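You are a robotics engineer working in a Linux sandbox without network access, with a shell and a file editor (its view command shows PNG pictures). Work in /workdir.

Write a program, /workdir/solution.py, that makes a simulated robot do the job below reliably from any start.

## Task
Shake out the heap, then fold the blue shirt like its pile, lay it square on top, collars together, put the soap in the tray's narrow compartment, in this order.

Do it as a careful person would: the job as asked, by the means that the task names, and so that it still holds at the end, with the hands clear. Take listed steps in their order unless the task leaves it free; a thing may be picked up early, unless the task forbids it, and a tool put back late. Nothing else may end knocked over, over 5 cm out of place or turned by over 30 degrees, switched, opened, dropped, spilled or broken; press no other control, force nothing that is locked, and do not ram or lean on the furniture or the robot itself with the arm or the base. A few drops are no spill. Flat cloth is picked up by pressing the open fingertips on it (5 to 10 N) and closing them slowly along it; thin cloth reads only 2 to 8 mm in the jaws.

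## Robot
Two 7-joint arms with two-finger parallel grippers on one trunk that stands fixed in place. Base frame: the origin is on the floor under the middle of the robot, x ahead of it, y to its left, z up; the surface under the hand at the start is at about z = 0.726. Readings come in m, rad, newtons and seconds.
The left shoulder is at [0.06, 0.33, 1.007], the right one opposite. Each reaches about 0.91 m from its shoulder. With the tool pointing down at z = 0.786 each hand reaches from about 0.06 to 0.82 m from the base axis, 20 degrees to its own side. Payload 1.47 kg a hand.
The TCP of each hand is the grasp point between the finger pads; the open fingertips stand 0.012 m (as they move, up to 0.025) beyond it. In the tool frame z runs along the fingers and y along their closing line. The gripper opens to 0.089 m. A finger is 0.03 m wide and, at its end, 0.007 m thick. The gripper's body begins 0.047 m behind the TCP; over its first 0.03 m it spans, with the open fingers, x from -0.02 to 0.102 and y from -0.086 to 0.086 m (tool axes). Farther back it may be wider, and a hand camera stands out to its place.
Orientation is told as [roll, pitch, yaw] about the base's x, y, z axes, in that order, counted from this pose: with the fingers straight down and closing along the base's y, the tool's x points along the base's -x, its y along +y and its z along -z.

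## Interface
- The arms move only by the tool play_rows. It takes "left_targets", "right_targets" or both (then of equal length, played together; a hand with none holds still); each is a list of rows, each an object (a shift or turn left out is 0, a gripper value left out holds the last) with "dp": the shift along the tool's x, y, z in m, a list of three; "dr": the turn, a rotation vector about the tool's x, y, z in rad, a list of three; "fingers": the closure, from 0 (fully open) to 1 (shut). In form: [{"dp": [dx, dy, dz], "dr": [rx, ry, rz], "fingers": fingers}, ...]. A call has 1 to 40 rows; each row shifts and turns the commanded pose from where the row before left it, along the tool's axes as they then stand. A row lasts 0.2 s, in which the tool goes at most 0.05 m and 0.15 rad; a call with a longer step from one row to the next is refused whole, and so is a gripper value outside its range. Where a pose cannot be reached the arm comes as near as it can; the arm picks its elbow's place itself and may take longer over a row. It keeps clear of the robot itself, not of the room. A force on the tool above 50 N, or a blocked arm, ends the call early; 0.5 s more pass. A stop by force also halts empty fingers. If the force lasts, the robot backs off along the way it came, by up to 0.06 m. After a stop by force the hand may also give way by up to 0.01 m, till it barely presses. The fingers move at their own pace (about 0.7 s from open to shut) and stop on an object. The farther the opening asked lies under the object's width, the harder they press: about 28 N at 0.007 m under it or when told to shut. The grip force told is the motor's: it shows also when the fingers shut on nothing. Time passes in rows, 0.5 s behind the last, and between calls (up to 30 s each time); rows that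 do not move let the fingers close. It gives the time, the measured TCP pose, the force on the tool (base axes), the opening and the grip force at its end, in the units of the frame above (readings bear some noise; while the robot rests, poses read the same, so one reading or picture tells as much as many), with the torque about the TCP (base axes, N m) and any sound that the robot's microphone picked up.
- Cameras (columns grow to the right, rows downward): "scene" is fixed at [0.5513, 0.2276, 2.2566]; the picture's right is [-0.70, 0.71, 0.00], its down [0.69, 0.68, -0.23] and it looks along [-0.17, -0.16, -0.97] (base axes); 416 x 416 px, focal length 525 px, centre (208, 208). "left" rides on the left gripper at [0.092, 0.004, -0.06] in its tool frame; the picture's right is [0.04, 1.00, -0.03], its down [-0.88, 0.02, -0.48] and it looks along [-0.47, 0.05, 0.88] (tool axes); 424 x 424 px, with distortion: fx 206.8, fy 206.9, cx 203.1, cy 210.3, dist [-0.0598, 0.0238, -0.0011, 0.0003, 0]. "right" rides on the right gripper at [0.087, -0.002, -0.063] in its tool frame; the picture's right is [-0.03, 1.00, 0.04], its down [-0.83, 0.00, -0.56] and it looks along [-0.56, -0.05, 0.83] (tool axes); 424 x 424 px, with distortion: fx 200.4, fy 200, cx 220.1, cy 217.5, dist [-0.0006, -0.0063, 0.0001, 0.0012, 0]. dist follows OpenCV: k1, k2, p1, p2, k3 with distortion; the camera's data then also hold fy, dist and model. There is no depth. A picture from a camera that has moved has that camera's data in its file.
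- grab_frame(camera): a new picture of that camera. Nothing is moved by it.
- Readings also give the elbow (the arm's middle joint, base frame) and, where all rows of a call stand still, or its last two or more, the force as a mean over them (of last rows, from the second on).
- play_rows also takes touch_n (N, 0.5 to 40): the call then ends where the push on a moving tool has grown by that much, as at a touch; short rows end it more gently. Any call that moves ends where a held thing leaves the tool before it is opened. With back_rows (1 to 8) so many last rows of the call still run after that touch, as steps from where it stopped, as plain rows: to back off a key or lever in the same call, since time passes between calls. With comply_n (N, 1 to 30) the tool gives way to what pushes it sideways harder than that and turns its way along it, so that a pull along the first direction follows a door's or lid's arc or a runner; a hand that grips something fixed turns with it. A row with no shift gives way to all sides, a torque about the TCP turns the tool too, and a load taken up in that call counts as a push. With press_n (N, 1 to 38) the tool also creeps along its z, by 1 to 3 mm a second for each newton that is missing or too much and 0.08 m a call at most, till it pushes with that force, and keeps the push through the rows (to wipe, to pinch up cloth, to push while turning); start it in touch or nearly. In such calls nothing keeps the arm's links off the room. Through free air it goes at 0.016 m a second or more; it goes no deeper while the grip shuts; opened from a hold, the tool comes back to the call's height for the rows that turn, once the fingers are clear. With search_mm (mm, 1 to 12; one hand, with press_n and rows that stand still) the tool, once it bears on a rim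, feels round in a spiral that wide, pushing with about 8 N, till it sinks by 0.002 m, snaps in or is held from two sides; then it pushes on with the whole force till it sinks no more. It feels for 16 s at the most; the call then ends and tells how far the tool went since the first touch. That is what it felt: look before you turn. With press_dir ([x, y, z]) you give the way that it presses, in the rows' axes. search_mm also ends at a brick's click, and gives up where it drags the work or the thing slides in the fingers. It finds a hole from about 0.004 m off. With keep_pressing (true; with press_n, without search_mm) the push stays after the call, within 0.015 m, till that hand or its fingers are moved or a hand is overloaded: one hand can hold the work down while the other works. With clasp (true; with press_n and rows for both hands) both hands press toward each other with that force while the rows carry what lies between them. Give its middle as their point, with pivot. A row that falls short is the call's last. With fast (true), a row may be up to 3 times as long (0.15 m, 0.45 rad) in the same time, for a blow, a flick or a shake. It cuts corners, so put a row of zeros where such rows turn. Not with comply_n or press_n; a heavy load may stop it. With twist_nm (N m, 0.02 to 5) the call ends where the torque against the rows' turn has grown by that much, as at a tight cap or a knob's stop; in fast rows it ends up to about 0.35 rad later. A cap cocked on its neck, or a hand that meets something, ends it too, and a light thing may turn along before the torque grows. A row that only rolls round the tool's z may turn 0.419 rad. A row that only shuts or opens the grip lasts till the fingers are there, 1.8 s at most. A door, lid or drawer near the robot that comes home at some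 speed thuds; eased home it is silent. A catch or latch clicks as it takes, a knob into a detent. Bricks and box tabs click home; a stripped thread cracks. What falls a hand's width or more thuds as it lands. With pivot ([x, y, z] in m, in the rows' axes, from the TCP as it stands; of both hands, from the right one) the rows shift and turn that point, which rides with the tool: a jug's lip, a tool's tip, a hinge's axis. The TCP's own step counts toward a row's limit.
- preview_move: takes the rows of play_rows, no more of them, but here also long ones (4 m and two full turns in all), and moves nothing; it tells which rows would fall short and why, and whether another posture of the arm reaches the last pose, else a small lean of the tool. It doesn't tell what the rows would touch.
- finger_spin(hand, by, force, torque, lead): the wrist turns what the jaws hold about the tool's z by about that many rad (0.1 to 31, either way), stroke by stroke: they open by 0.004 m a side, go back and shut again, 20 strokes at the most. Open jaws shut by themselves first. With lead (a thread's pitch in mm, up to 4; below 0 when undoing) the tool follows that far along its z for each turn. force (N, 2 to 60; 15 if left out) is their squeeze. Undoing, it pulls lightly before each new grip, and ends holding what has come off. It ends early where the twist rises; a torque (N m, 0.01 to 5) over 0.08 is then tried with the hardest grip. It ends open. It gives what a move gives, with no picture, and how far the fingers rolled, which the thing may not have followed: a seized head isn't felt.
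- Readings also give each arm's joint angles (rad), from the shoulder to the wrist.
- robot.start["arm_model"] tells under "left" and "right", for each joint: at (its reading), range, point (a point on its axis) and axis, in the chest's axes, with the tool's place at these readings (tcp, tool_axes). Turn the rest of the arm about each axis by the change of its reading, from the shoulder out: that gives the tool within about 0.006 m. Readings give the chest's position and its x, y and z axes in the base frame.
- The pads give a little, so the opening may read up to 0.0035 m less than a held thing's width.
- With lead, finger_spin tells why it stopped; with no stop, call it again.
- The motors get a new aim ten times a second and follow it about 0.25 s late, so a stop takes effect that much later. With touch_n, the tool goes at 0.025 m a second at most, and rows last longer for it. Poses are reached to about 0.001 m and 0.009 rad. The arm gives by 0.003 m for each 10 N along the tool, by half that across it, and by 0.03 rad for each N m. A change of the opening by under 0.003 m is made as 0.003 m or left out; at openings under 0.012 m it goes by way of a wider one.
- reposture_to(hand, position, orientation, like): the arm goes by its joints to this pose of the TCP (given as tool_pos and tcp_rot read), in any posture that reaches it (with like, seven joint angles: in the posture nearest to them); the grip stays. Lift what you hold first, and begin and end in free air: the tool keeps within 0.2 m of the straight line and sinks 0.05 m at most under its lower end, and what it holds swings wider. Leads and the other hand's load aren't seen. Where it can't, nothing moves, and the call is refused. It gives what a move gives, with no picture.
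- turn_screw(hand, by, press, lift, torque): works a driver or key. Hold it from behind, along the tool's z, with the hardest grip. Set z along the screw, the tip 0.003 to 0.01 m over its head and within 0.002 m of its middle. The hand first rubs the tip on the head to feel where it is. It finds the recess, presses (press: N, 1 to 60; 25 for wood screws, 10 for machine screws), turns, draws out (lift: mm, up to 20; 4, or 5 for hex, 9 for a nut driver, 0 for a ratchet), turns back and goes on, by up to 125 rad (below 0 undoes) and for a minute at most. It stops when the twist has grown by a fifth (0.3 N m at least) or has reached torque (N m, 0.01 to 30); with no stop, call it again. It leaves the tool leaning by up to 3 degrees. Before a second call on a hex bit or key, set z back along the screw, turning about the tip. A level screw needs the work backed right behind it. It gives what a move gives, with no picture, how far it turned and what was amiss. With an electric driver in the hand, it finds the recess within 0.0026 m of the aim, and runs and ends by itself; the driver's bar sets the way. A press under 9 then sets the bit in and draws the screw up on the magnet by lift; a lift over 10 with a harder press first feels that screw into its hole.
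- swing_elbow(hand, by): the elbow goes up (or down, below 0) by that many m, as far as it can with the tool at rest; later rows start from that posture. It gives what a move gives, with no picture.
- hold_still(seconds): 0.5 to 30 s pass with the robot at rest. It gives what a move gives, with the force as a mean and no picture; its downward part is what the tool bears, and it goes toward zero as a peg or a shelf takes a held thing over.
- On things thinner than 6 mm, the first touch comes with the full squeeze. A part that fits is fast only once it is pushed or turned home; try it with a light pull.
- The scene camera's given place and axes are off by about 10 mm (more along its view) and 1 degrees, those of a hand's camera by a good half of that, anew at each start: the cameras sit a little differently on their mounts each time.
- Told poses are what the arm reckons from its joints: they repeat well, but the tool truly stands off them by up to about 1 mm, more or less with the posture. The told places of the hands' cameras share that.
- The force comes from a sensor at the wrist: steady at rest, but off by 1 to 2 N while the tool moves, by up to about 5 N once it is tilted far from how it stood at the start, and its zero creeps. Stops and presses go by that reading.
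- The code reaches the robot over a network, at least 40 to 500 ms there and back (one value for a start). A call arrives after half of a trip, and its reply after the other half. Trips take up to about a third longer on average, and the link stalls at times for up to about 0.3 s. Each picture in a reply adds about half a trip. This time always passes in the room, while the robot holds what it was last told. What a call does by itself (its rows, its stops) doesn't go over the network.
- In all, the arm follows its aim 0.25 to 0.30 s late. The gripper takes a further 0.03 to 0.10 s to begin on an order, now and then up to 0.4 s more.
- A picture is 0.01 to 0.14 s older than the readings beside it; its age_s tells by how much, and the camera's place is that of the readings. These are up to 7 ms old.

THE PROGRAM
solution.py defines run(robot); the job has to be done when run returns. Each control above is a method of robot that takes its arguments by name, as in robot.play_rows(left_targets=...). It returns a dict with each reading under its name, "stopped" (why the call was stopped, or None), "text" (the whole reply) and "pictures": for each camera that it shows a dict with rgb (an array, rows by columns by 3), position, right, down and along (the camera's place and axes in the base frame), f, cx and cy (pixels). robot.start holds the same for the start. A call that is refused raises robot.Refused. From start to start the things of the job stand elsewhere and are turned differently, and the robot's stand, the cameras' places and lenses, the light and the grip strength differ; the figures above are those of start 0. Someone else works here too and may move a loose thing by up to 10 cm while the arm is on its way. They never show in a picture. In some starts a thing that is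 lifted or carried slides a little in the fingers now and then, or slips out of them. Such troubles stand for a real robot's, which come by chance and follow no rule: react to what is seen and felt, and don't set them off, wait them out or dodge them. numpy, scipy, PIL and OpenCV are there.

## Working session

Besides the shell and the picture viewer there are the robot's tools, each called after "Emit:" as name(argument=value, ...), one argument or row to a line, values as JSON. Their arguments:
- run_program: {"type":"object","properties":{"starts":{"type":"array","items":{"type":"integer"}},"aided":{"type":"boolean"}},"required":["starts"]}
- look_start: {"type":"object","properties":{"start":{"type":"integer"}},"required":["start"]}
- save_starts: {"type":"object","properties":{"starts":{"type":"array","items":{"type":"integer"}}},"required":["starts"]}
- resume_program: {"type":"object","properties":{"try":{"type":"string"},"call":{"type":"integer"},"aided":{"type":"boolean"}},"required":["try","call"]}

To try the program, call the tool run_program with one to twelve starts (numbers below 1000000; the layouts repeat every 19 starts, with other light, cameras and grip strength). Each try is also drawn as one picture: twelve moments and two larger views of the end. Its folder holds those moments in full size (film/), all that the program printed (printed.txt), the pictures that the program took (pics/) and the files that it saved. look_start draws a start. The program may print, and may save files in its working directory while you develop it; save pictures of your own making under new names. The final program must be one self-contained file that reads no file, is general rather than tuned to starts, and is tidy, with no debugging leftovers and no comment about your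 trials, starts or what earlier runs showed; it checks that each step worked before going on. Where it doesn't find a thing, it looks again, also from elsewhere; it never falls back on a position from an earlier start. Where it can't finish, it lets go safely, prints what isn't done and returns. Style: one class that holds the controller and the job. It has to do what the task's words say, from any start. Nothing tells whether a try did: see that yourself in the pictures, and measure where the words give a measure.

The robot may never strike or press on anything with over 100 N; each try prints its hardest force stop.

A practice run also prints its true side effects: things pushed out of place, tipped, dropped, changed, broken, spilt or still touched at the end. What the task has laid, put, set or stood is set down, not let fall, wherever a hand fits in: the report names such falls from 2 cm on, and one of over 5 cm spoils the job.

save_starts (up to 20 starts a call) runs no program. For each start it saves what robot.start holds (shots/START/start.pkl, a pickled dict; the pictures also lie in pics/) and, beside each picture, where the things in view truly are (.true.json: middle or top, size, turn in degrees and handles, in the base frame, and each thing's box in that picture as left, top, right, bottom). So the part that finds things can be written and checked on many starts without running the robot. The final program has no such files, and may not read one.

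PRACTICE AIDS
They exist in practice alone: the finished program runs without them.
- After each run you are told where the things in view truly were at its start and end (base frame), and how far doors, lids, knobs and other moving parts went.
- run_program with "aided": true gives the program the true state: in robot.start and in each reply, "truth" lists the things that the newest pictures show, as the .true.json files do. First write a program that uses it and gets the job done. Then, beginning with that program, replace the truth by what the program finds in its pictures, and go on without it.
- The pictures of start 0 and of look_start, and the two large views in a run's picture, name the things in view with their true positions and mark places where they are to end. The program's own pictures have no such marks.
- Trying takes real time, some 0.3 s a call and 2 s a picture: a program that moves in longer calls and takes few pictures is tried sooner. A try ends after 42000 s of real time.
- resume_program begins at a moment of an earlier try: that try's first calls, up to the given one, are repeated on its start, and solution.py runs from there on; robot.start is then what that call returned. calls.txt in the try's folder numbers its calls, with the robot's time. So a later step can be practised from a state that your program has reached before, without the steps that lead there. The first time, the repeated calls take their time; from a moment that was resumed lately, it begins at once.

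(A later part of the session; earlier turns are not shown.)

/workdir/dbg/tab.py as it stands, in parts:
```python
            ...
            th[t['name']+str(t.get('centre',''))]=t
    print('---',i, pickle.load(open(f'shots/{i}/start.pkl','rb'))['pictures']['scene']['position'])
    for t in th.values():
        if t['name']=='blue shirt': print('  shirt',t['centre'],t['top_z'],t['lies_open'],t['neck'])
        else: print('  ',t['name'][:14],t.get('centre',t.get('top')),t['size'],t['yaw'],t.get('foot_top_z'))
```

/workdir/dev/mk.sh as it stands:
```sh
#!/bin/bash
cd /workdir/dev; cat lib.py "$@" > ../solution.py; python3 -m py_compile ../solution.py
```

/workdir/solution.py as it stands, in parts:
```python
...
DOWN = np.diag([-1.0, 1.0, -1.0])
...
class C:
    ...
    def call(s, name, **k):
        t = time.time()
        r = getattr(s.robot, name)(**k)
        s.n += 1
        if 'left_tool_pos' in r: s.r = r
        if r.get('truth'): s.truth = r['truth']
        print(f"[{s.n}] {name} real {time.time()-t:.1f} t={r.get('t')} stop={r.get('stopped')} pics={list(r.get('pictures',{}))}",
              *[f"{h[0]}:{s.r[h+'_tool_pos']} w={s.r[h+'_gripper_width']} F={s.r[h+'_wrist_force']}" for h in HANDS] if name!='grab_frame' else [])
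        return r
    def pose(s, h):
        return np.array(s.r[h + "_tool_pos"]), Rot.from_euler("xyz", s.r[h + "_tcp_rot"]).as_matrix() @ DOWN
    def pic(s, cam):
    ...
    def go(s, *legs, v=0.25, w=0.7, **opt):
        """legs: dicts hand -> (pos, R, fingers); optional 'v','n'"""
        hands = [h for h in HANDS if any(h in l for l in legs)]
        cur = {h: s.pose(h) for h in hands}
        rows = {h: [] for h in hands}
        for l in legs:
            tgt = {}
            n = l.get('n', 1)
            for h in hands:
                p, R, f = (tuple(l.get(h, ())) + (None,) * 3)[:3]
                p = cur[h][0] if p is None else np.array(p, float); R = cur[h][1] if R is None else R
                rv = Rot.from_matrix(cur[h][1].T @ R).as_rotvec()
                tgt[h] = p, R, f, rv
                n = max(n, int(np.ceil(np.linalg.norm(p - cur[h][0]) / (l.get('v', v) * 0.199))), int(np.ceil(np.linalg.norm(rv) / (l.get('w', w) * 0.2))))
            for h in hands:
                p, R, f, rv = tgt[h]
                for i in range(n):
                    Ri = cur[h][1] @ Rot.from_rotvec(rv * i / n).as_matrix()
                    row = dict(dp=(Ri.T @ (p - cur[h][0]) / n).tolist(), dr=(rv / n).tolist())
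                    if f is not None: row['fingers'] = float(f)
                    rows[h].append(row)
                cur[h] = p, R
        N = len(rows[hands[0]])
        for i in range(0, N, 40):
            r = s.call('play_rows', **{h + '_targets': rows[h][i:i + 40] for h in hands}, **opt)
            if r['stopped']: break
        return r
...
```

```bash
cd /workdir; for d in $(ls -d runs/* | tail -4); do echo $d; grep -E '^\[[0-9]|^wall|^corner' $d/printed.txt | cut -c1-150; done
```

```text
runs/003_start0
wall 1799065822.0682833
corner 2 [0.657 0.121 0.738] 57.38075692880716 0.726
[1] play_rows real 0.9 t=1.4 stop=None pics=[] l:[0.6487, 0.1071, 0.9784] w=0.0526 F=[0.1, -0.4, -0.6] r:[0.4496, -0.5013, 1.0993] w=0.0889 F=[-0.7, -
[2] grab_frame real 0.5 t=None stop=None pics=['left']
[3] play_rows real 6.3 t=3.3 stop=None pics=[] l:[0.6513, 0.1103, 0.7572] w=0.0526 F=[-0.4, 0.0, 0.2] r:[0.4496, -0.5001, 1.0999] w=0.0889 F=[-0.6, 0.
[4] play_rows real 40.9 t=6.3 stop=None pics=[] l:[0.652, 0.1099, 0.755] w=0.0031 F=[-0.4, -0.2, 5.3] r:[0.4494, -0.5002, 1.1] w=0.0889 F=[-0.6, 0.0, 
[5] play_rows real 31.6 t=8.8 stop=None pics=[] l:[0.6199, 0.0935, 1.1719] w=0.0031 F=[0.1, 0.0, -0.9] r:[0.4193, -0.5006, 1.1206] w=0.0889 F=[-1.0, 0
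[6] grab_frame real 1.7 t=None stop=None pics=['right']
[7] play_rows real 20.2 t=10.9 stop=None pics=[] l:[0.6169, 0.0935, 1.1755] w=0.0031 F=[0.0, -0.1, -0.8] r:[0.4194, -0.5005, 1.1205] w=0.0889 F=[-0.9,
[8] grab_frame real 1.8 t=None stop=None pics=['right']
[9] grab_frame real 1.9 t=None stop=None pics=['scene']
wall 1799065927.8417041
runs/003_start12
wall 1799065817.9725733
corner 2 [ 0.489 -0.063  0.729] -116.2413496521578 0.728
[1] play_rows real 2.1 t=3.2 stop=None pics=[] l:[0.4829, 0.0535, 0.987] w=0.0527 F=[0.0, 0.0, 0.0] r:[0.4514, -0.4519, 1.0977] w=0.0887 F=[-0.2, -0.4
[2] grab_frame real 0.6 t=None stop=None pics=['left']
[3] play_rows real 16.8 t=6.3 stop=None pics=[] l:[0.4962, -0.0499, 0.7574] w=0.0533 F=[-0.1, 0.7, 1.6] r:[0.4516, -0.4506, 1.0973] w=0.0887 F=[0.1, -
[4] play_rows real 43.6 t=9.4 stop=None pics=[] l:[0.4967, -0.0502, 0.7569] w=0.0031 F=[1.5, -0.6, 5.0] r:[0.4515, -0.4507, 1.0974] w=0.0887 F=[-0.1, 
[5] play_rows real 28.5 t=12.0 stop=None pics=[] l:[0.4976, -0.0496, 1.0663] w=0.0028 F=[0.0, 0.0, -0.4] r:[0.4509, -0.4529, 1.0965] w=0.0887 F=[-0.4,
[6] grab_frame real 2.6 t=None stop=None pics=['right']
[7] play_rows real 9.2 t=13.1 stop=None pics=[] l:[0.4973, -0.0486, 1.0705] w=0.0028 F=[0.0, -0.2, -0.3] r:[0.4509, -0.4529, 1.0966] w=0.0887 F=[0.0, 
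[8] grab_frame real 2.1 t=None stop=None pics=['right']
[9] grab_frame real 2.8 t=None stop=None pics=['scene']
wall 1799065926.2356453
runs/003_start15
wall 1799065819.1919615
corner 2 [ 0.48  -0.176  0.73 ] -96.41878673023879 0.724
[1] play_rows real 2.3 t=3.6 stop=None pics=[] l:[0.4627, -0.1128, 0.9951] w=0.0528 F=[0.1, 0.0, 0.4] r:[0.4494, -0.5002, 1.1002] w=0.0889 F=[-0.3, 0.
[2] grab_frame real 0.8 t=None stop=None pics=['left']
[3] play_rows real 5.0 t=6.2 stop=None pics=[] l:[0.4786, -0.1517, 0.7943] w=0.0528 F=[-0.1, -0.2, -0.1] r:[0.4495, -0.5004, 1.1001] w=0.0889 F=[-0.2,
[4] play_rows real 20.9 t=8.9 stop=None pics=[] l:[0.4789, -0.1515, 0.7829] w=0.0 F=[0.0, 0.0, 0.2] r:[0.4494, -0.5005, 1.1001] w=0.0889 F=[-0.3, 0.0,
[5] play_rows real 9.8 t=11.2 stop=None pics=[] l:[0.4803, -0.1596, 1.0681] w=0.0 F=[0.0, 0.2, 0.1] r:[0.4494, -0.5006, 1.1001] w=0.0889 F=[-0.1, 0.0,
[6] grab_frame real 1.0 t=None stop=None pics=['right']
[7] play_rows real 2.1 t=13.8 stop=None pics=[] l:[0.4776, -0.1546, 1.0799] w=0.0 F=[0.1, -0.1, 0.3] r:[0.4494, -0.5005, 1.1001] w=0.0889 F=[-0.1, -0.
[8] grab_frame real 0.7 t=None stop=None pics=['right']
[9] grab_frame real 0.9 t=None stop=None pics=['scene']
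wall 1799065862.5834389
runs/003_start4
wall 1799065903.6551836
corner 2 [ 0.57  -0.03   0.738] -80.93349726018388 0.737
[1] play_rows real 1.8 t=2.6 stop=None pics=[] l:[0.5404, 0.0222, 0.9953] w=0.0528 F=[-0.2, 0.0, -0.2] r:[0.4498, -0.5002, 1.0995] w=0.0889 F=[-0.1, -
[2] grab_frame real 0.7 t=None stop=None pics=['left']
[3] play_rows real 5.6 t=4.2 stop=None pics=[] l:[0.561, -0.0015, 0.834] w=0.0528 F=[-0.4, -0.3, 0.1] r:[0.4499, -0.5002, 1.0993] w=0.0889 F=[-0.2, 0.
[4] play_rows real 123.4 t=13.1 stop=None pics=[] l:[0.5615, -0.0021, 0.7818] w=0.0057 F=[0.9, -0.6, 4.4] r:[0.4496, -0.5001, 1.0995] w=0.0889 F=[-0.1
[5] play_rows real 28.2 t=14.9 stop=None pics=[] l:[0.5654, -0.0113, 1.0514] w=0.0057 F=[-0.2, 0.0, -0.9] r:[0.4497, -0.5, 1.0994] w=0.0889 F=[-0.2, -
[6] grab_frame real 2.1 t=None stop=None pics=['right']
[7] play_rows real 12.0 t=15.9 stop=None pics=[] l:[0.5646, -0.0104, 1.057] w=0.0057 F=[0.0, 0.3, -1.0] r:[0.4497, -0.5001, 1.0994] w=0.0889 F=[-0.2, 
[8] grab_frame real 2.0 t=None stop=None pics=['right']
[9] grab_frame real 2.6 t=None stop=None pics=['scene']
wall 1799066082.0731711
```

```bash
cd /workdir/dev; cat > kin.py <<'E'
import numpy as np, pickle
from scipy.spatial.transform import Rotation as Rot
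np.set_printoptions(precision=4, suppress=True, linewidth=200)
M=pickle.load(open('/workdir/shots/0/start.pkl','rb'))['arm_model']
CH=np.array([0,0,1.007])
def rod(a,t):
    K=np.array([[0,-a[2],a[1]],[a[2],0,-a[0]],[-a[1],a[0],0]]); return np.eye(3)+np.sin(t)*K+(1-np.cos(t))*K@K
def fk(h,q):
    m=M[h]; R=np.eye(3); t=np.zeros(3); P=[];A=[]
    for i in range(7):
        a=np.array(m['axis'][i]); a/=np.linalg.norm(a); p=np.array(m['point'][i])
        P.append(R@p+t+CH); A.append(R@a)
        Ri=rod(a,q[i]-m['at'][i]); t=R@(p-Ri@p)+t; R=R@Ri
    return R@np.array(m['tcp'])+t+CH, R@np.array(m['tool_axes']).T, np.array(P), np.array(A)
if __name__=='__main__':
    for h in M:
        for x in fk(h,np.zeros(7)): print(x)
    for j4 in [0,0.2,0.4,0.6,1,2,3,3.15]:
        P=fk('right',[0,0,0,j4,0,0,0])[2]; print(j4,np.linalg.norm(P[4]-P[0]),P[4]-P[0])
E
python3 kin.py
```

```text
[-0.0409  0.33    1.8893]
[[-1.      0.0001  0.0002]
 [-0.0001 -1.      0.0001]
 [ 0.0002  0.0001  1.    ]]
[[ 0.06    0.33    1.007 ]
 [ 0.06    0.33    1.007 ]
 [ 0.06    0.33    1.3001]
 [ 0.1126  0.33    1.3   ]
 [ 0.0351  0.33    1.6425]
 [ 0.0351  0.33    1.6425]
 [-0.0409  0.33    1.7395]]
[[ 0.      0.     -1.    ]
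 [-0.0001  1.      0.    ]
 [ 0.0001  0.     -1.    ]
 [ 0.      1.     -0.    ]
 [-0.0001 -0.0001 -1.    ]
 [-0.0001  1.     -0.0001]
 [-0.0002 -0.0001 -1.    ]]
[-0.0412 -0.33    1.8893]
[[-1.     -0.0001 -0.    ]
 [ 0.0002 -1.     -0.0001]
 [-0.     -0.0001  1.    ]]
[[ 0.06   -0.33    1.007 ]
 [ 0.06   -0.33    1.007 ]
 [ 0.06   -0.33    1.2999]
 [ 0.1124 -0.3301  1.3   ]
 [ 0.0349 -0.33    1.6425]
 [ 0.0349 -0.33    1.6425]
 [-0.0411 -0.33    1.7395]]
[[ 0.      0.      1.    ]
 [ 0.0001  1.      0.    ]
 [ 0.0001 -0.      1.    ]
 [ 0.0002  1.      0.0001]
 [ 0.     -0.0001  1.    ]
 [ 0.0002  1.      0.0001]
 [-0.     -0.0001  1.    ]]
0 0.6359728411003518 [-0.0251  0.      0.6355]
0.2 0.6455916124406663 [0.0445 0.     0.6441]
0.4 0.6488047804911525 [0.1144 0.     0.6386]
0.6 0.6455795716290303 [ 0.1818 -0.      0.6194]
1 0.6200110262880861 [ 0.2987 -0.      0.5433]
2 0.4536126773537436 [ 0.3962 -0.      0.221 ]
3 0.18100574838560898 [ 0.1776  0.     -0.0352]
3.15 0.13666074855264343 [ 0.1271  0.0001 -0.0502]
```

View /workdir/dbg/all_left.png

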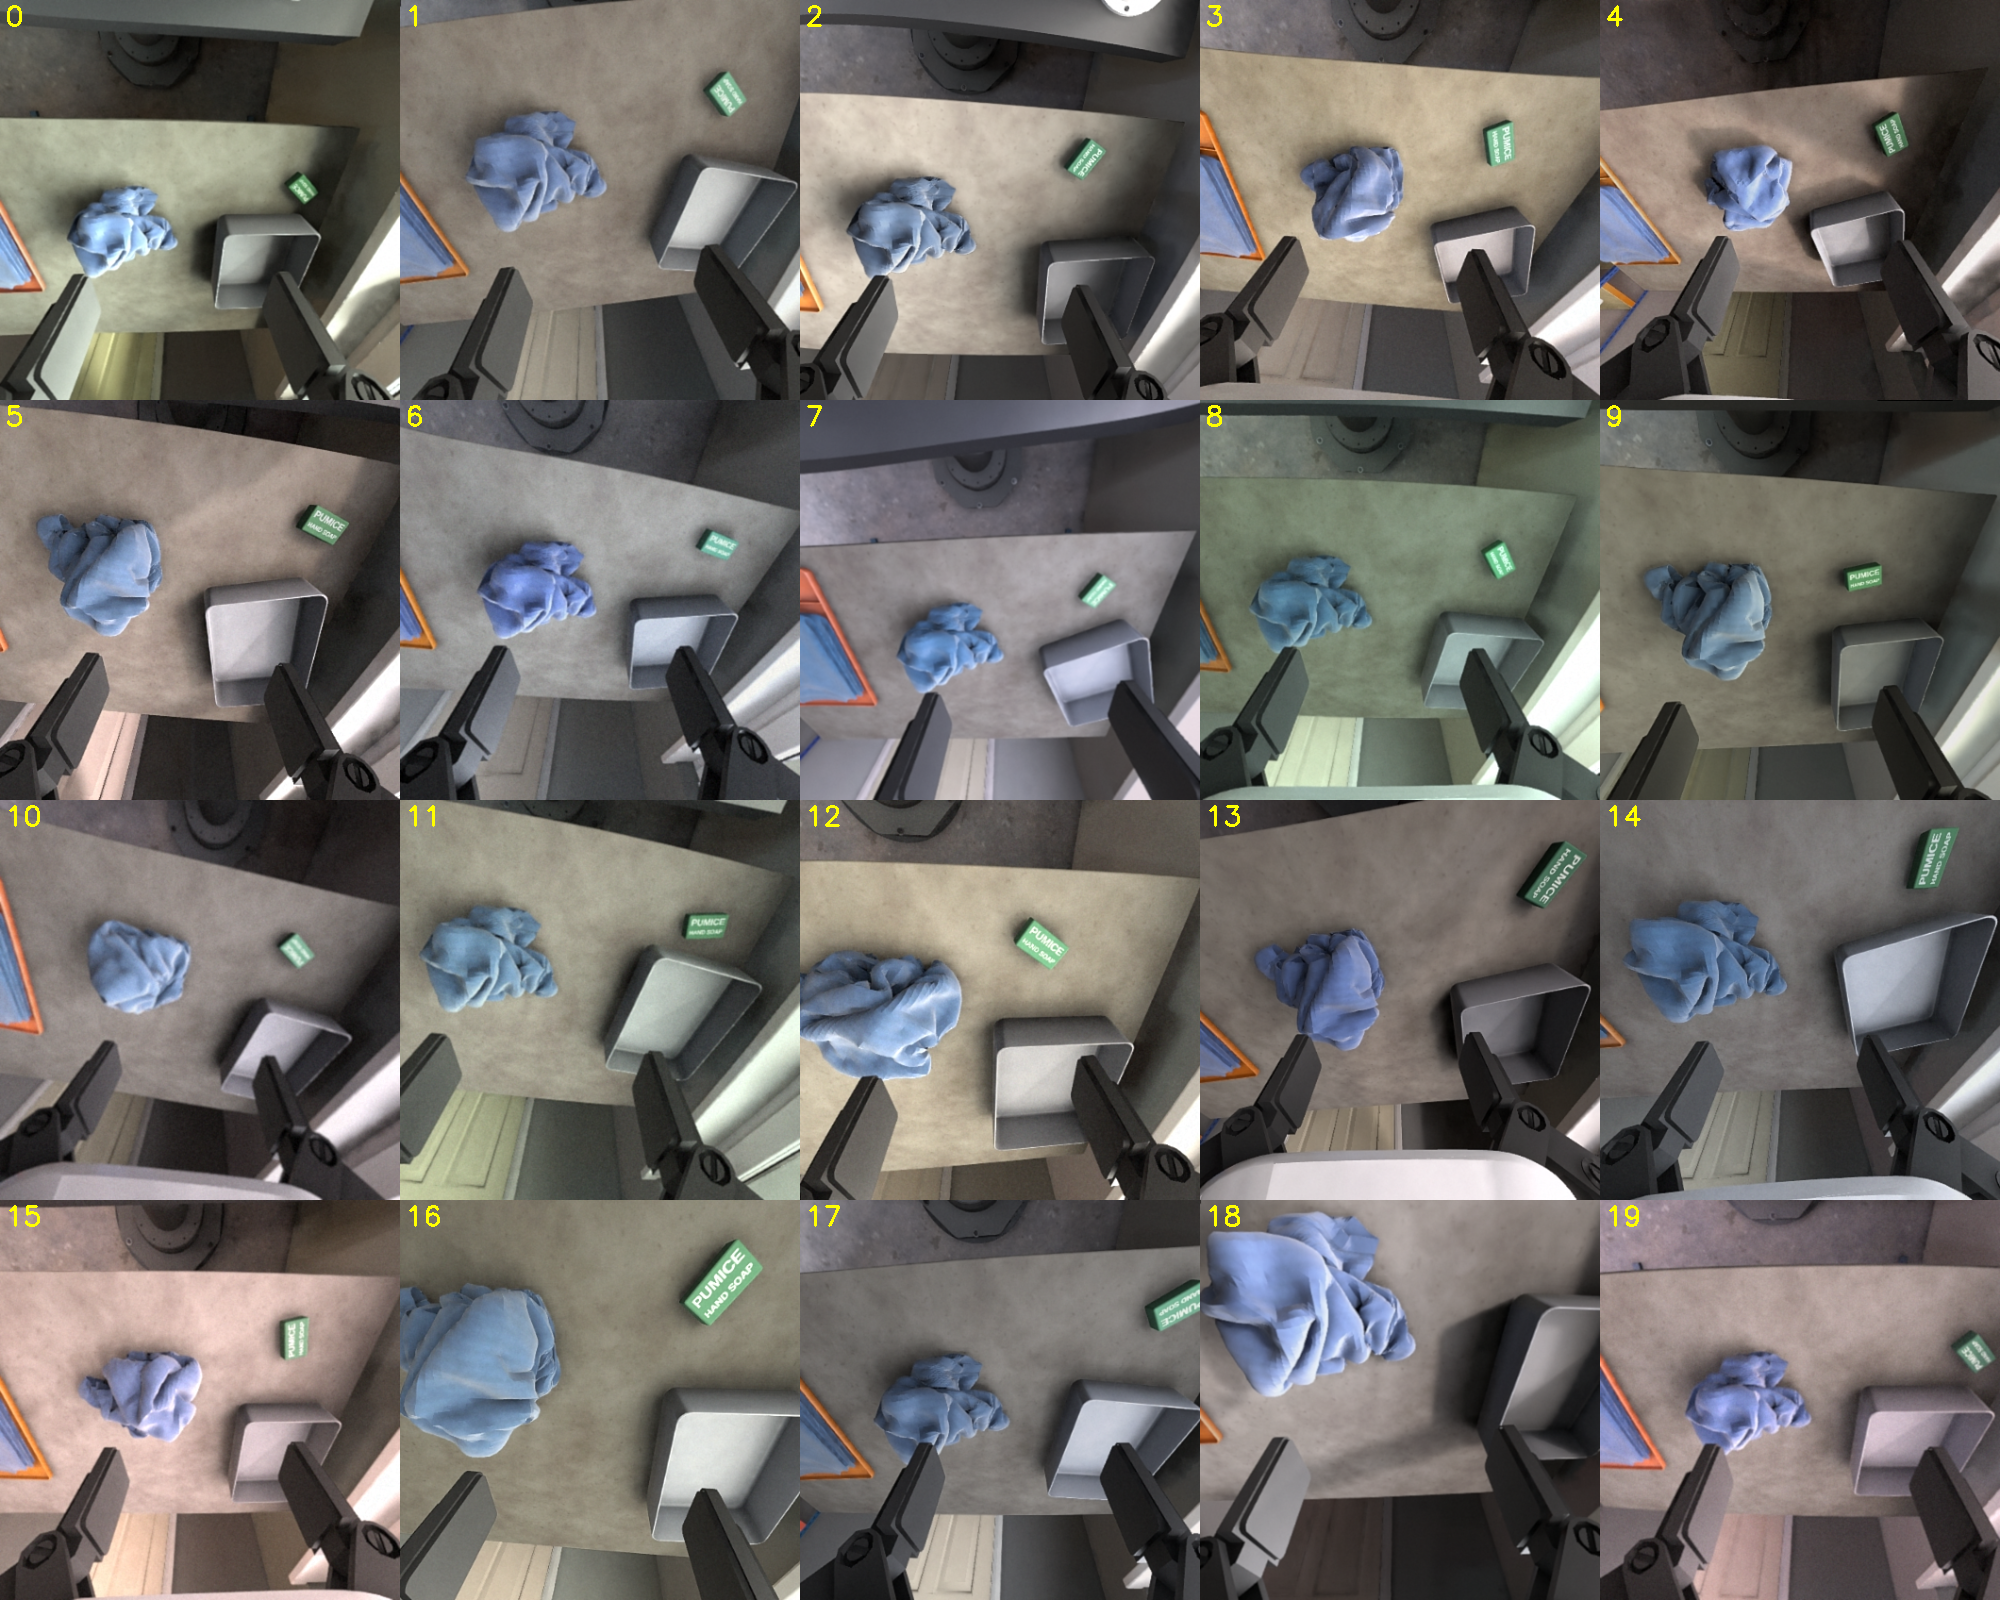

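```bash
cd /workdir/dev; cat > lib.py <<'E'
import time, pickle
import numpy as np, cv2
from scipy.spatial.transform import Rotation as Rot
np.set_printoptions(precision=3, suppress=True, linewidth=200)
HANDS = ("left", "right")
OTHER = dict(left='right', right='left'); SIDE = dict(left=1, right=-1)
SH = dict(left=np.array([0.06, 0.33, 1.007]), right=np.array([0.06, -0.33, 1.007]))
TOLD = np.diag([-1.0, 1.0, -1.0]); DOWN = np.diag([1.0, -1.0, -1.0])
rad = np.radians
def frame(yaw, lean):
    return Rot.from_rotvec([lean[1], -lean[0], 0]).as_matrix() @ Rot.from_rotvec([0, 0, yaw]).as_matrix() @ DOWN
def azim(h, p): return np.arctan2(p[1]-SH[h][1], p[0]-SH[h][0])
def unit(a): return np.array([np.cos(a), np.sin(a)])
def wrap(a, c=0, per=2*np.pi): return (a-c+per/2) % per - per/2 + c
def minlean(h, p, d=0.62):
    v = p - SH[h]; D = np.linalg.norm(v); c = 0.2584
    return np.arccos(-v[2]/D) - 0.2985 - np.arccos(np.clip((D*D+c*c-d*d)/(2*D*c), -1, 1))
def planar(h, p, yaw, th):
    v = np.array(p) - SH[h]; az = azim(h, p); r = np.hypot(*v[:2])
    rw = r - .247*np.sin(th) - .076*np.cos(th); zw = v[2] + .247*np.cos(th) - .076*np.sin(th)
    a, b = .2977, .351
    be = np.arccos(np.clip((rw*rw+zw*zw-a*a-b*b)/(2*a*b), -1, 1))
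    j2 = np.arctan2(rw, zw) - np.arctan2(b*np.sin(be), a+b*np.cos(be)) - .177; j4 = be+.4
    return [float(x) for x in (-SIDE[h]*az, j2, 0, j4, 0, np.pi-th-j2-j4, SIDE[h]*wrap(yaw-az))]
class C:
    def __init__(s, robot):
        s.robot = robot; s.r = robot.start; s.n = 0; s.truth = robot.start.get('truth'); s.hist = []
        s.f = open('log.txt', 'w')
    def log(s, *a): print(*a, file=s.f, flush=True)
    def call(s, name, **k):
        t = time.time()
        r = getattr(s.robot, name)(**k)
        s.n += 1
        if 'left_tool_pos' in r: s.r = r
        if r.get('truth'): s.truth = r['truth']
        s.hist.append((name, k, {a: b for a, b in r.items() if a != 'pictures'})); pickle.dump(s.hist, open('hist.pkl', 'wb'))
        if name == 'grab_frame':
            sh = s.shirt(); s.log(f"[{s.n}] pic {k['camera']}", sh and (sh['own_corners'], sh['neck'], sh['lies_open']))
        else:
            s.log(f"[{s.n}] {name[:4]} real {time.time()-t:.0f} t={r.get('t')} {r.get('stopped') or ''}",
              *[f"{h[0]}:{np.array(s.r[h+'_tool_pos'])} w={s.r[h+'_gripper_width']} F={s.r[h+'_wrist_force']}" for h in HANDS if h+'_targets' in k or k.get('hand')==h],
              *[l for l in r['text'].split('\n') if 'reach' in l or 'sound' in l or 'heard' in l])
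        return r
    def pose(s, h):
        return np.array(s.r[h + "_tool_pos"]), Rot.from_euler("xyz", s.r[h + "_tcp_rot"]).as_matrix() @ TOLD
    def aim(s, h):
        p, R = s.pose(h); z = R[:, 2]; n = np.hypot(*z[:2])
        lean = z[:2] / max(n, 1e-9) * np.arctan2(n, -z[2])
        x = (frame(0, lean) @ DOWN).T @ R[:, 0]
        return p, wrap(np.arctan2(x[1], x[0]), azim(h, p)), lean
    def pic(s, cam):
        return s.call('grab_frame', camera=cam)['pictures'][cam]
    def thing(s, n):
        for t in s.truth or []:
            if t['name'] == n: return t
    def shirt(s): return s.thing('blue shirt')
    def repost(s, h, p, yaw, th):
        R = frame(yaw, th*unit(azim(h, p)))
        return s.call('reposture_to', hand=h, position=[float(x) for x in p], orientation=Rot.from_matrix(R @ TOLD).as_euler('xyz').tolist(), like=planar(h, p, yaw, th))
    def go(s, *legs, v=0.5, w=1.8, **opt):
        """legs: dicts hand -> dict(p,yaw,lean,f); optional 'v','n'"""
        hands = [h for h in HANDS if any(h in l for l in legs)]
        cur = {h: s.aim(h) for h in hands}; last = {h: s.pose(h) for h in hands}
        rows = {h: [] for h in hands}
        if opt: v = min(v, .24); w = min(w, .7)
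        for l in legs:
            tgt = {}
            for h in hands:
                g = l.get(h, {}); p = np.array(g.get('p', cur[h][0]), float)
                lean = g.get('lean', 0 if 'p' in g else 'keep')
                lean = cur[h][2] if isinstance(lean, str) else lean*unit(azim(h, p)) if np.isscalar(lean) else np.array(lean)
                tgt[h] = p, g.get('yaw', cur[h][1]), lean
            def at(h, u):
                p, y, le = [a+(b-a)*u for a, b in zip(cur[h], tgt[h])]
                if 'p' in l.get(h, {}):
                    e = unit(azim(h, p)); le = le + e*max(0, minlean(h, p) - le@e)
                return p, y, le
            for h in hands: tgt[h] = at(h, 1)
            us = np.linspace(0, 1, 41); cost = np.full(40, 1e-9)
            for h in hands:
                A = [at(h, u) for u in us]; Rs = Rot.from_matrix([last[h][1]]+[frame(*a[1:]) for a in A[1:]])
                cost = np.maximum(cost, (Rs[:-1].inv()*Rs[1:]).magnitude()/(.2*l.get('w', w)))
                cost = np.maximum(cost, np.linalg.norm(A[1][0]-A[0][0])/(.2*l.get('v', v)))
            cum = np.r_[0, np.cumsum(cost)]; n = max(l.get('n', 1), int(np.ceil(cum[-1]-1e-3)))
            for u in np.interp(np.linspace(0, cum[-1], n+1)[1:], cum, us):
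                for h in hands:
                    p, y, le = at(h, u); R = frame(y, le); p0, R0 = last[h]
                    row = dict(dp=(R0.T@(p-p0)).tolist(), dr=Rot.from_matrix(R0.T@R).as_rotvec().tolist())
                    if 'f' in l.get(h, {}): row['fingers'] = float(l[h]['f'])
                    rows[h].append(row); last[h] = p, R
            cur = tgt
        if not opt and any(np.linalg.norm(r['dp']) > .0499 or np.linalg.norm(r['dr']) > .1499 for h in hands for r in rows[h]): opt['fast'] = True
        for i in range(0, len(rows[hands[0]]), 40):
            r = s.call('play_rows', **{h + '_targets': rows[h][i:i + 40] for h in hands}, **opt)
            if r['stopped']: break
        return r
    def close(s, hands, f0=0.4, n=6):
        return s.go({**{h: dict(f=f0) for h in hands}, 'n': 2}, *[{h: dict(f=f) for h in hands} for f in np.linspace(f0, 1, 4)[1:]], press_n=n)
E
cat > e3.py <<'E'
def run(robot):
    c = C(robot)
    sh = c.shirt(); ce = np.array(sh['centre']); zt = c.thing('soap')['foot_top_z'][0]
    for h in HANDS:
        p = [0.45, SIDE[h]*0.25-0.05, 1.2]
        c.repost(h, p, azim(h, p), rad(35))
    c.pic('left'); c.pic('right')
    oc = np.array(sh['own_corners']); p = oc[2]
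    a = 'left' if p[1] > ce[1] else 'right'; b = OTHER[a]; sa = SIDE[a]
    d = (p-ce)[:2]; d /= np.linalg.norm(d); q = p[:2]-0.015*d
    yaw = wrap(np.arctan2(d[1], d[0]), azim(a, q))
    y0 = ce[1]; x0 = ce[0]
    c.go({a: dict(p=[*q, zt+.2], yaw=yaw, f=.4), b: dict(p=[.3, y0-sa*.42, 1.15])}, {a: dict(p=[*q, zt+.03]), 'v': .3})
    c.close([a])
    top = np.array([x0-.03, y0, 1.72]); lo = top-[0, 0, .14]
    c.go({a: dict(p=[*q, zt+.2])}, {a: dict(p=top, yaw=azim(a, top)), b: dict(p=[top[0], y0-sa*.38, 1.05], yaw=sa*rad(90), lean=[0, sa*rad(95)])})
    c.pic(b)
    c.go(*[{a: dict(p=x, lean='keep')} for x in (lo, lo, top, top, lo, lo, top)], v=.74)
    c.pic(b)
    c.go({a: dict(yaw=azim(a, top)), 'n':3})
    c.pic(b)
    c.go({a: dict(p=[x0+.1, y0-sa*.12, 1.55]), b: dict(p=[.4, y0-sa*.36, 1.15], yaw=sa*rad(40), lean=rad(40))}, {a: dict(p=[x0-.15, y0+sa*.3, 0.98])})
    c.go({b: dict(p=[x0, y0-sa*.15, 1.05], lean=rad(30))})
    c.pic(b); c.pic('scene')
    sh = c.shirt(); oc = np.array(sh['own_corners']); p = oc[3]; ce = np.array(sh['centre'])
    d = (p-ce)[:2]; d /= np.linalg.norm(d); q = p[:2]-0.015*d
    yaw = wrap(np.arctan2(d[1], d[0]), azim(b, q), np.pi)
    c.go({b: dict(p=[*q, zt+.12], yaw=yaw, f=.4)}, {b: dict(p=[*q, zt+.03]), 'v': .3})
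    c.close([b])
    yw = {h: wrap(np.pi/2, c.aim(h)[1], np.pi) for h in HANDS}
    def both(x, w, z, **k): return {h: dict(p=[x, y0+SIDE[h]*w/2, z], yaw=yw[h], **k) for h in HANDS}
    c.go({b: dict(p=[*q, zt+.2])}, both(.6, .6, 1.5))
    c.pic('scene')
    for w in (.66, .72, .76, .80,.84):
        r = c.go(both(.6, w, 1.5))
        if r['right_wrist_force'][1]-r['left_wrist_force'][1] > 8: break
    c.pic('left'); c.pic('right')
    c.go(*[both(.6, w, z, lean='keep') for z in (1.36, 1.36, 1.5, 1.5, 1.36, 1.36, 1.5)], v=.74)
    c.pic('left')
    c.go(both(.5, w, 1.5), {**both(.8, w, 1.42), 'v': .74}, {**both(.75, w, 1.15), 'v': .74}, both(x0-.2, w, .80))
    c.pic('scene')
    c.go({h: dict(f=.3) for h in HANDS}, {h: dict(p=[.5, y0+SIDE[h]*.25, 1.3], yaw=-SIDE[h]*.3, lean=rad(35)) for h in HANDS})
    for k in ('left', 'right', 'scene'): c.pic(k)
E
./mk.sh e3.py
cat > /workdir/dbg/sheet.py <<'E'
import sys,glob,cv2,numpy as np,os
# usage: sheet.py out cols size run:first-last ...
cols=int(sys.argv[1]); S=int(sys.argv[2]); ims=[]
for a in sys.argv[3:]:
    run,_,sel=a.partition(':')
    for f in sorted(glob.glob(f'/workdir/runs/{run}/pics/*.png')):
        n=int(os.path.basename(f)[:3])
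        if sel:
            if not any((int(s.split('-')[0])<=n<=int(s.split('-')[-1])) for s in sel.split(',')): continue
        im=cv2.resize(cv2.imread(f),(S,S),interpolation=cv2.INTER_CUBIC if S>424 else cv2.INTER_AREA)
        cv2.putText(im,f.split('/')[3][9:]+':'+os.path.basename(f)[:5],(3,15),0,0.5,(0,255,255),1); ims.append(im)
while len(ims)%cols: ims.append(ims[0]*0)
cv2.imwrite('/workdir/dbg/t.png',np.vstack([np.hstack(ims[i:i+cols]) for i in range(0,len(ims),cols)]))
E
```

```text
(no output)
```

Emit:
run_program(
  starts=[2,12,15],
  aided=true,
)

```text
start 2: the program ran to its end; ended at 57 s after 35 calls; force stops 0; side effects: none; picture: runs/004_start2/film.png
truly, at the start (base frame, m): blue shirt middle [0.536, -0.031, 0.771], its own corners (two of the hem, then the upper outer ends) [[0.629, -0.021, 0.731], [0.526, -0.05, 0.729], [0.613, 0.095, 0.739], [0.605, -0.089, 0.728]], the middle of its top edge [0.426, -0.002, 0.732], 12% lying open; soap middle [0.358, 0.327, 0.74], turned -27.0 degrees; tray's narrow compartment top [0.394, -0.504, 0.732], turned -88.0 degrees; folded blue shirt middle [0.646, -0.5, 0.761], turned -87.0 degrees; orange van tray middle [0.606, -0.498, 0.737], turned -88.0 degrees; folded blue shirt middle [0.663, -0.494, 0.741], turned -90.0 degrees
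truly, at the end (base frame, m): blue shirt middle [0.663, 0.425, 0.761], its own corners (two of the hem, then the upper outer ends) [[0.566, 0.358, 0.745], [0.809, 0.404, 0.763], [0.375, 0.377, 0.734], [0.721, 0.467, 0.732]], the middle of its top edge [0.675, 0.321, 0.752], 21% lying open; soap middle [0.358, 0.327, 0.74], turned -27.0 degrees; tray's narrow compartment top [0.394, -0.504, 0.732], turned -88.0 degrees
truly, parts that move: window handle turns from 0 (shut) to 90 (open) degrees: 0 at the start, 0 to 0 on the way, 0 at the end

start 12: the program ran to its end; ended at 60 s after 35 calls; force stops 0; side effects: none; picture: runs/004_start12/film.png
truly, at the start (base frame, m): blue shirt middle [0.559, 0.079, 0.761], its own corners (two of the hem, then the upper outer ends) [[0.506, 0.109, 0.741], [0.58, 0.108, 0.73], [0.489, -0.063, 0.729], [0.518, 0.12, 0.729]], the middle of its top edge [0.691, 0.027, 0.732], 15% lying open; soap middle [0.461, 0.34, 0.742], turned 52.0 degrees; tray's narrow compartment top [0.382, -0.425, 0.732], turned -94.0 degrees; washing basket middle [0.759, 0.367, 0.77], turned -4.0 degrees; folded blue shirt middle [0.636, -0.446, 0.762], turned -93.0 degrees; orange van tray middle [0.596, -0.44, 0.738], turned -94.0 degrees; folded blue shirt middle [0.654, -0.442, 0.741], turned -95.0 degrees
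truly, at the end (base frame, m): blue shirt middle [0.668, -0.34, 0.785], its own corners (two of the hem, then the upper outer ends) [[0.557, -0.288, 0.734], [0.837, -0.389, 0.786], [0.353, -0.318, 0.738], [0.661, -0.27, 0.739]], the middle of its top edge [0.705, -0.346, 0.817], 19% lying open; soap middle [0.461, 0.34, 0.742], turned 52.0 degrees; tray's narrow compartment top [0.382, -0.425, 0.732], turned -94.0 degrees
truly, parts that move: window handle turns from 0 (shut) to 90 (open) degrees: 0 at the start, 0 to 0 on the way, 0 at the end

start 15: the program ran to its end; ended at 67 s after 31 calls; force stops 0; side effects: none; picture: runs/004_start15/film.png
truly, at the start (base frame, m): blue shirt middle [0.498, -0.016, 0.764], its own corners (two of the hem, then the upper outer ends) [[0.41, -0.032, 0.726], [0.532, -0.028, 0.725], [0.48, -0.176, 0.73], [0.438, 0.034, 0.725]], the middle of its top edge [0.613, -0.063, 0.728], 13% lying open; soap middle [0.388, 0.294, 0.738], turned -168.0 degrees; tray's narrow compartment top [0.341, -0.521, 0.728], turned -94.0 degrees
truly, at the end (base frame, m): blue shirt middle [0.411, -0.027, 0.731], its own corners (two of the hem, then the upper outer ends) [[0.686, 0.131, 0.733], [0.725, -0.218, 0.735], [0.268, -0.336, 0.749], [0.297, 0.243, 0.739]], the middle of its top edge [0.417, -0.037, 0.73], 64% lying open; soap middle [0.388, 0.294, 0.738], turned -168.0 degrees; tray's narrow compartment top [0.341, -0.521, 0.728], turned -94.0 degrees
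```

```bash
cd /workdir; ls runs/004_start2; cat runs/004_start2/log.txt | cut -c1-250; python3 dbg/sheet.py 5 400 004_start2:1-99
```

```text
calls.txt
film
film.png
hist.pkl
log.txt
pics
printed.txt
solution.py
[1] repo real 2 t=3.7  l:[0.45  0.201 1.2  ] w=0.0889 F=[0.2, -0.4, 0.8]
[2] repo real 2 t=7.6  r:[ 0.45 -0.3   1.2 ] w=0.0889 F=[0.2, 0.1, 0.0]
[3] pic left ([[0.629, -0.021, 0.731], [0.526, -0.05, 0.729], [0.613, 0.095, 0.739], [0.605, -0.089, 0.728]], [0.426, -0.002, 0.732], 0.12)
[4] pic right ([[0.629, -0.021, 0.731], [0.526, -0.05, 0.729], [0.613, 0.095, 0.739], [0.605, -0.089, 0.728]], [0.426, -0.002, 0.732], 0.12)
[5] play real 5 t=10.8  l:[0.604 0.083 0.756] w=0.0528 F=[0.3, 0.0, 0.7] r:[ 0.3   -0.451  1.15 ] w=0.0889 F=[0.0, 0.0, 0.0]
[6] play real 33 t=14.2  l:[0.606 0.083 0.756] w=0.0039 F=[-0.1, 0.8, 5.7]
[7] play real 35 t=17.6  l:[ 0.51  -0.027  1.708] w=0.0036 F=[1.5, -1.3, 0.3] r:[ 0.505 -0.411  1.05 ] w=0.0889 F=[-1.1, -0.6, 1.1] left hand out of reach, approached as far as the arm can: row 11 (row 11: the arm is stretched; short by 0.01 m and 0.
[8] pic right ([[0.492, -0.024, 0.944], [0.573, -0.016, 1.168], [0.514, -0.028, 1.734], [0.585, 0.007, 1.037]], [0.569, -0.123, 1.381], 0.05)
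[9] play real 32 t=21.6  l:[ 0.507 -0.032  1.709] w=0.0036 F=[1.8, -1.3, 0.0] left hand out of reach, approached as far as the arm can: row 3 (row 3: the arm is stretched; short by 0.011 m and 0.0 rad)
[10] pic right ([[0.494, -0.074, 0.946], [0.534, -0.003, 1.172], [0.508, -0.031, 1.736], [0.51, 0.021, 1.039]], [0.615, -0.07, 1.378], 0.06)
[11] play real 16 t=23.9  l:[ 0.507 -0.031  1.709] w=0.0036 F=[1.2, -1.5, 0.5]
[12] pic right ([[0.497, -0.072, 0.946], [0.535, -0.001, 1.173], [0.508, -0.032, 1.736], [0.509, 0.022, 1.04]], [0.616, -0.066, 1.379], 0.06)
[13] play real 18 t=26.4  l:[ 0.57  -0.09   1.628] w=0.0036 F=[1.5, -1.2, 0.6] r:[ 0.436 -0.398  1.116] w=0.0889 F=[-0.2, 0.1, 0.5] left hand out of reach, approached as far as the arm can: row 4 (row 4: the arm is stretched; short by 0.04 m and 0.05
[14] play real 20 t=28.8  r:[ 0.535 -0.182  1.049] w=0.0889 F=[0.1, 0.0, 0.4]
[15] pic right ([[0.563, -0.128, 0.86], [0.616, -0.066, 1.087], [0.574, -0.093, 1.655], [0.585, -0.038, 0.954]], [0.673, -0.14, 1.295], 0.06)
[16] pic scene ([[0.561, -0.124, 0.861], [0.615, -0.064, 1.087], [0.574, -0.093, 1.655], [0.585, -0.034, 0.955]], [0.669, -0.143, 1.295], 0.06)
[17] play real 18 t=31.4  r:[ 0.588 -0.047  0.758] w=0.0528 F=[-0.1, 0.1, 0.4]
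[18] play real 23 t=34.0  r:[ 0.587 -0.047  0.752] w=0.0 F=[-1.5, 0.4, 5.5]
[19] play real 38 t=38.1  l:[0.6   0.27  1.501] w=0.0031 F=[0.2, -0.3, -0.7] r:[ 0.603 -0.331  1.497] w=0.0 F=[0.0, -0.2, 0.1]
[20] pic scene ([[0.548, 0.262, 0.729], [0.67, 0.272, 0.951], [0.612, 0.248, 1.495], [0.681, 0.35, 0.803]], [0.599, 0.209, 1.126], 0.07)
[21] play real 8 t=39.5  l:[0.6   0.299 1.5  ] w=0.0031 F=[0.2, -0.3, -0.8] r:[ 0.601 -0.36   1.5  ] w=0.0 F=[0.4, 0.0, -0.1]
[22] play real 8 t=40.7  l:[0.599 0.329 1.501] w=0.0031 F=[0.5, -0.8, -0.2] r:[ 0.599 -0.392  1.501] w=0.0 F=[0.2, -0.2, 0.0]
[23] play real 9 t=41.9  l:[0.6   0.349 1.5  ] w=0.0031 F=[0.4, -0.6, -0.8] r:[ 0.6   -0.411  1.5  ] w=0.0 F=[0.2, -0.1, -0.2]
[24] play real 8 t=42.9  l:[0.6   0.369 1.499] w=0.0031 F=[0.6, -0.7, -0.9] r:[ 0.6   -0.431  1.5  ] w=0.0 F=[0.4, -0.4, -0.1]
[25] play real 9 t=44.1  l:[0.6   0.389 1.5  ] w=0.0031 F=[0.2, -0.7, -0.9] r:[ 0.6   -0.451  1.5  ] w=0.0 F=[0.2, -0.1, 0.0]
[26] pic left ([[0.575, 0.256, 0.757], [0.678, 0.438, 0.957], [0.615, 0.37, 1.491], [0.63, 0.491, 0.806]], [0.64, 0.346, 1.124], 0.08)
[27] pic right ([[0.576, 0.256, 0.756], [0.675, 0.435, 0.956], [0.615, 0.37, 1.491], [0.627, 0.486, 0.806]], [0.644, 0.343, 1.124], 0.09)
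[28] play real 26 t=48.2  l:[0.6   0.389 1.5  ] w=0.0031 F=[0.3, -0.3, -0.5] r:[ 0.601 -0.451  1.499] w=0.0 F=[0.4, -0.4, -0.1]
[29] pic left ([[0.579, 0.265, 0.75], [0.684, 0.439, 0.957], [0.615, 0.37, 1.49], [0.638, 0.475, 0.808]], [0.642, 0.338, 1.125], 0.08)
[30] play real 36 t=52.3  l:[0.339 0.39  0.8  ] w=0.0031 F=[0.6, -0.1, 0.2] r:[ 0.337 -0.449  0.801] w=0.0 F=[-0.1, 0.4, 0.1]
[31] pic scene ([[0.567, 0.358, 0.745], [0.809, 0.404, 0.764], [0.339, 0.371, 0.786], [0.721, 0.467, 0.732]], [0.673, 0.319, 0.757], 0.23)
[32] play real 20 t=55.4  l:[0.504 0.218 1.298] w=0.0624 F=[0.3, -0.7, 0.2] r:[ 0.505 -0.28   1.299] w=0.0619 F=[0.4, -0.2, 0.3]
[33] pic left ([[0.566, 0.358, 0.745], [0.809, 0.404, 0.763], [0.375, 0.377, 0.734], [0.721, 0.467, 0.732]], [0.675, 0.321, 0.752], 0.21)
[34] pic right ([[0.566, 0.358, 0.745], [0.809, 0.404, 0.763], [0.375, 0.377, 0.734], [0.721, 0.467, 0.732]], [0.675, 0.321, 0.752], 0.21)
[35] pic scene ([[0.566, 0.358, 0.745], [0.809, 0.404, 0.763], [0.375, 0.377, 0.734], [0.721, 0.467, 0.732]], [0.675, 0.321, 0.752], 0.21)
```

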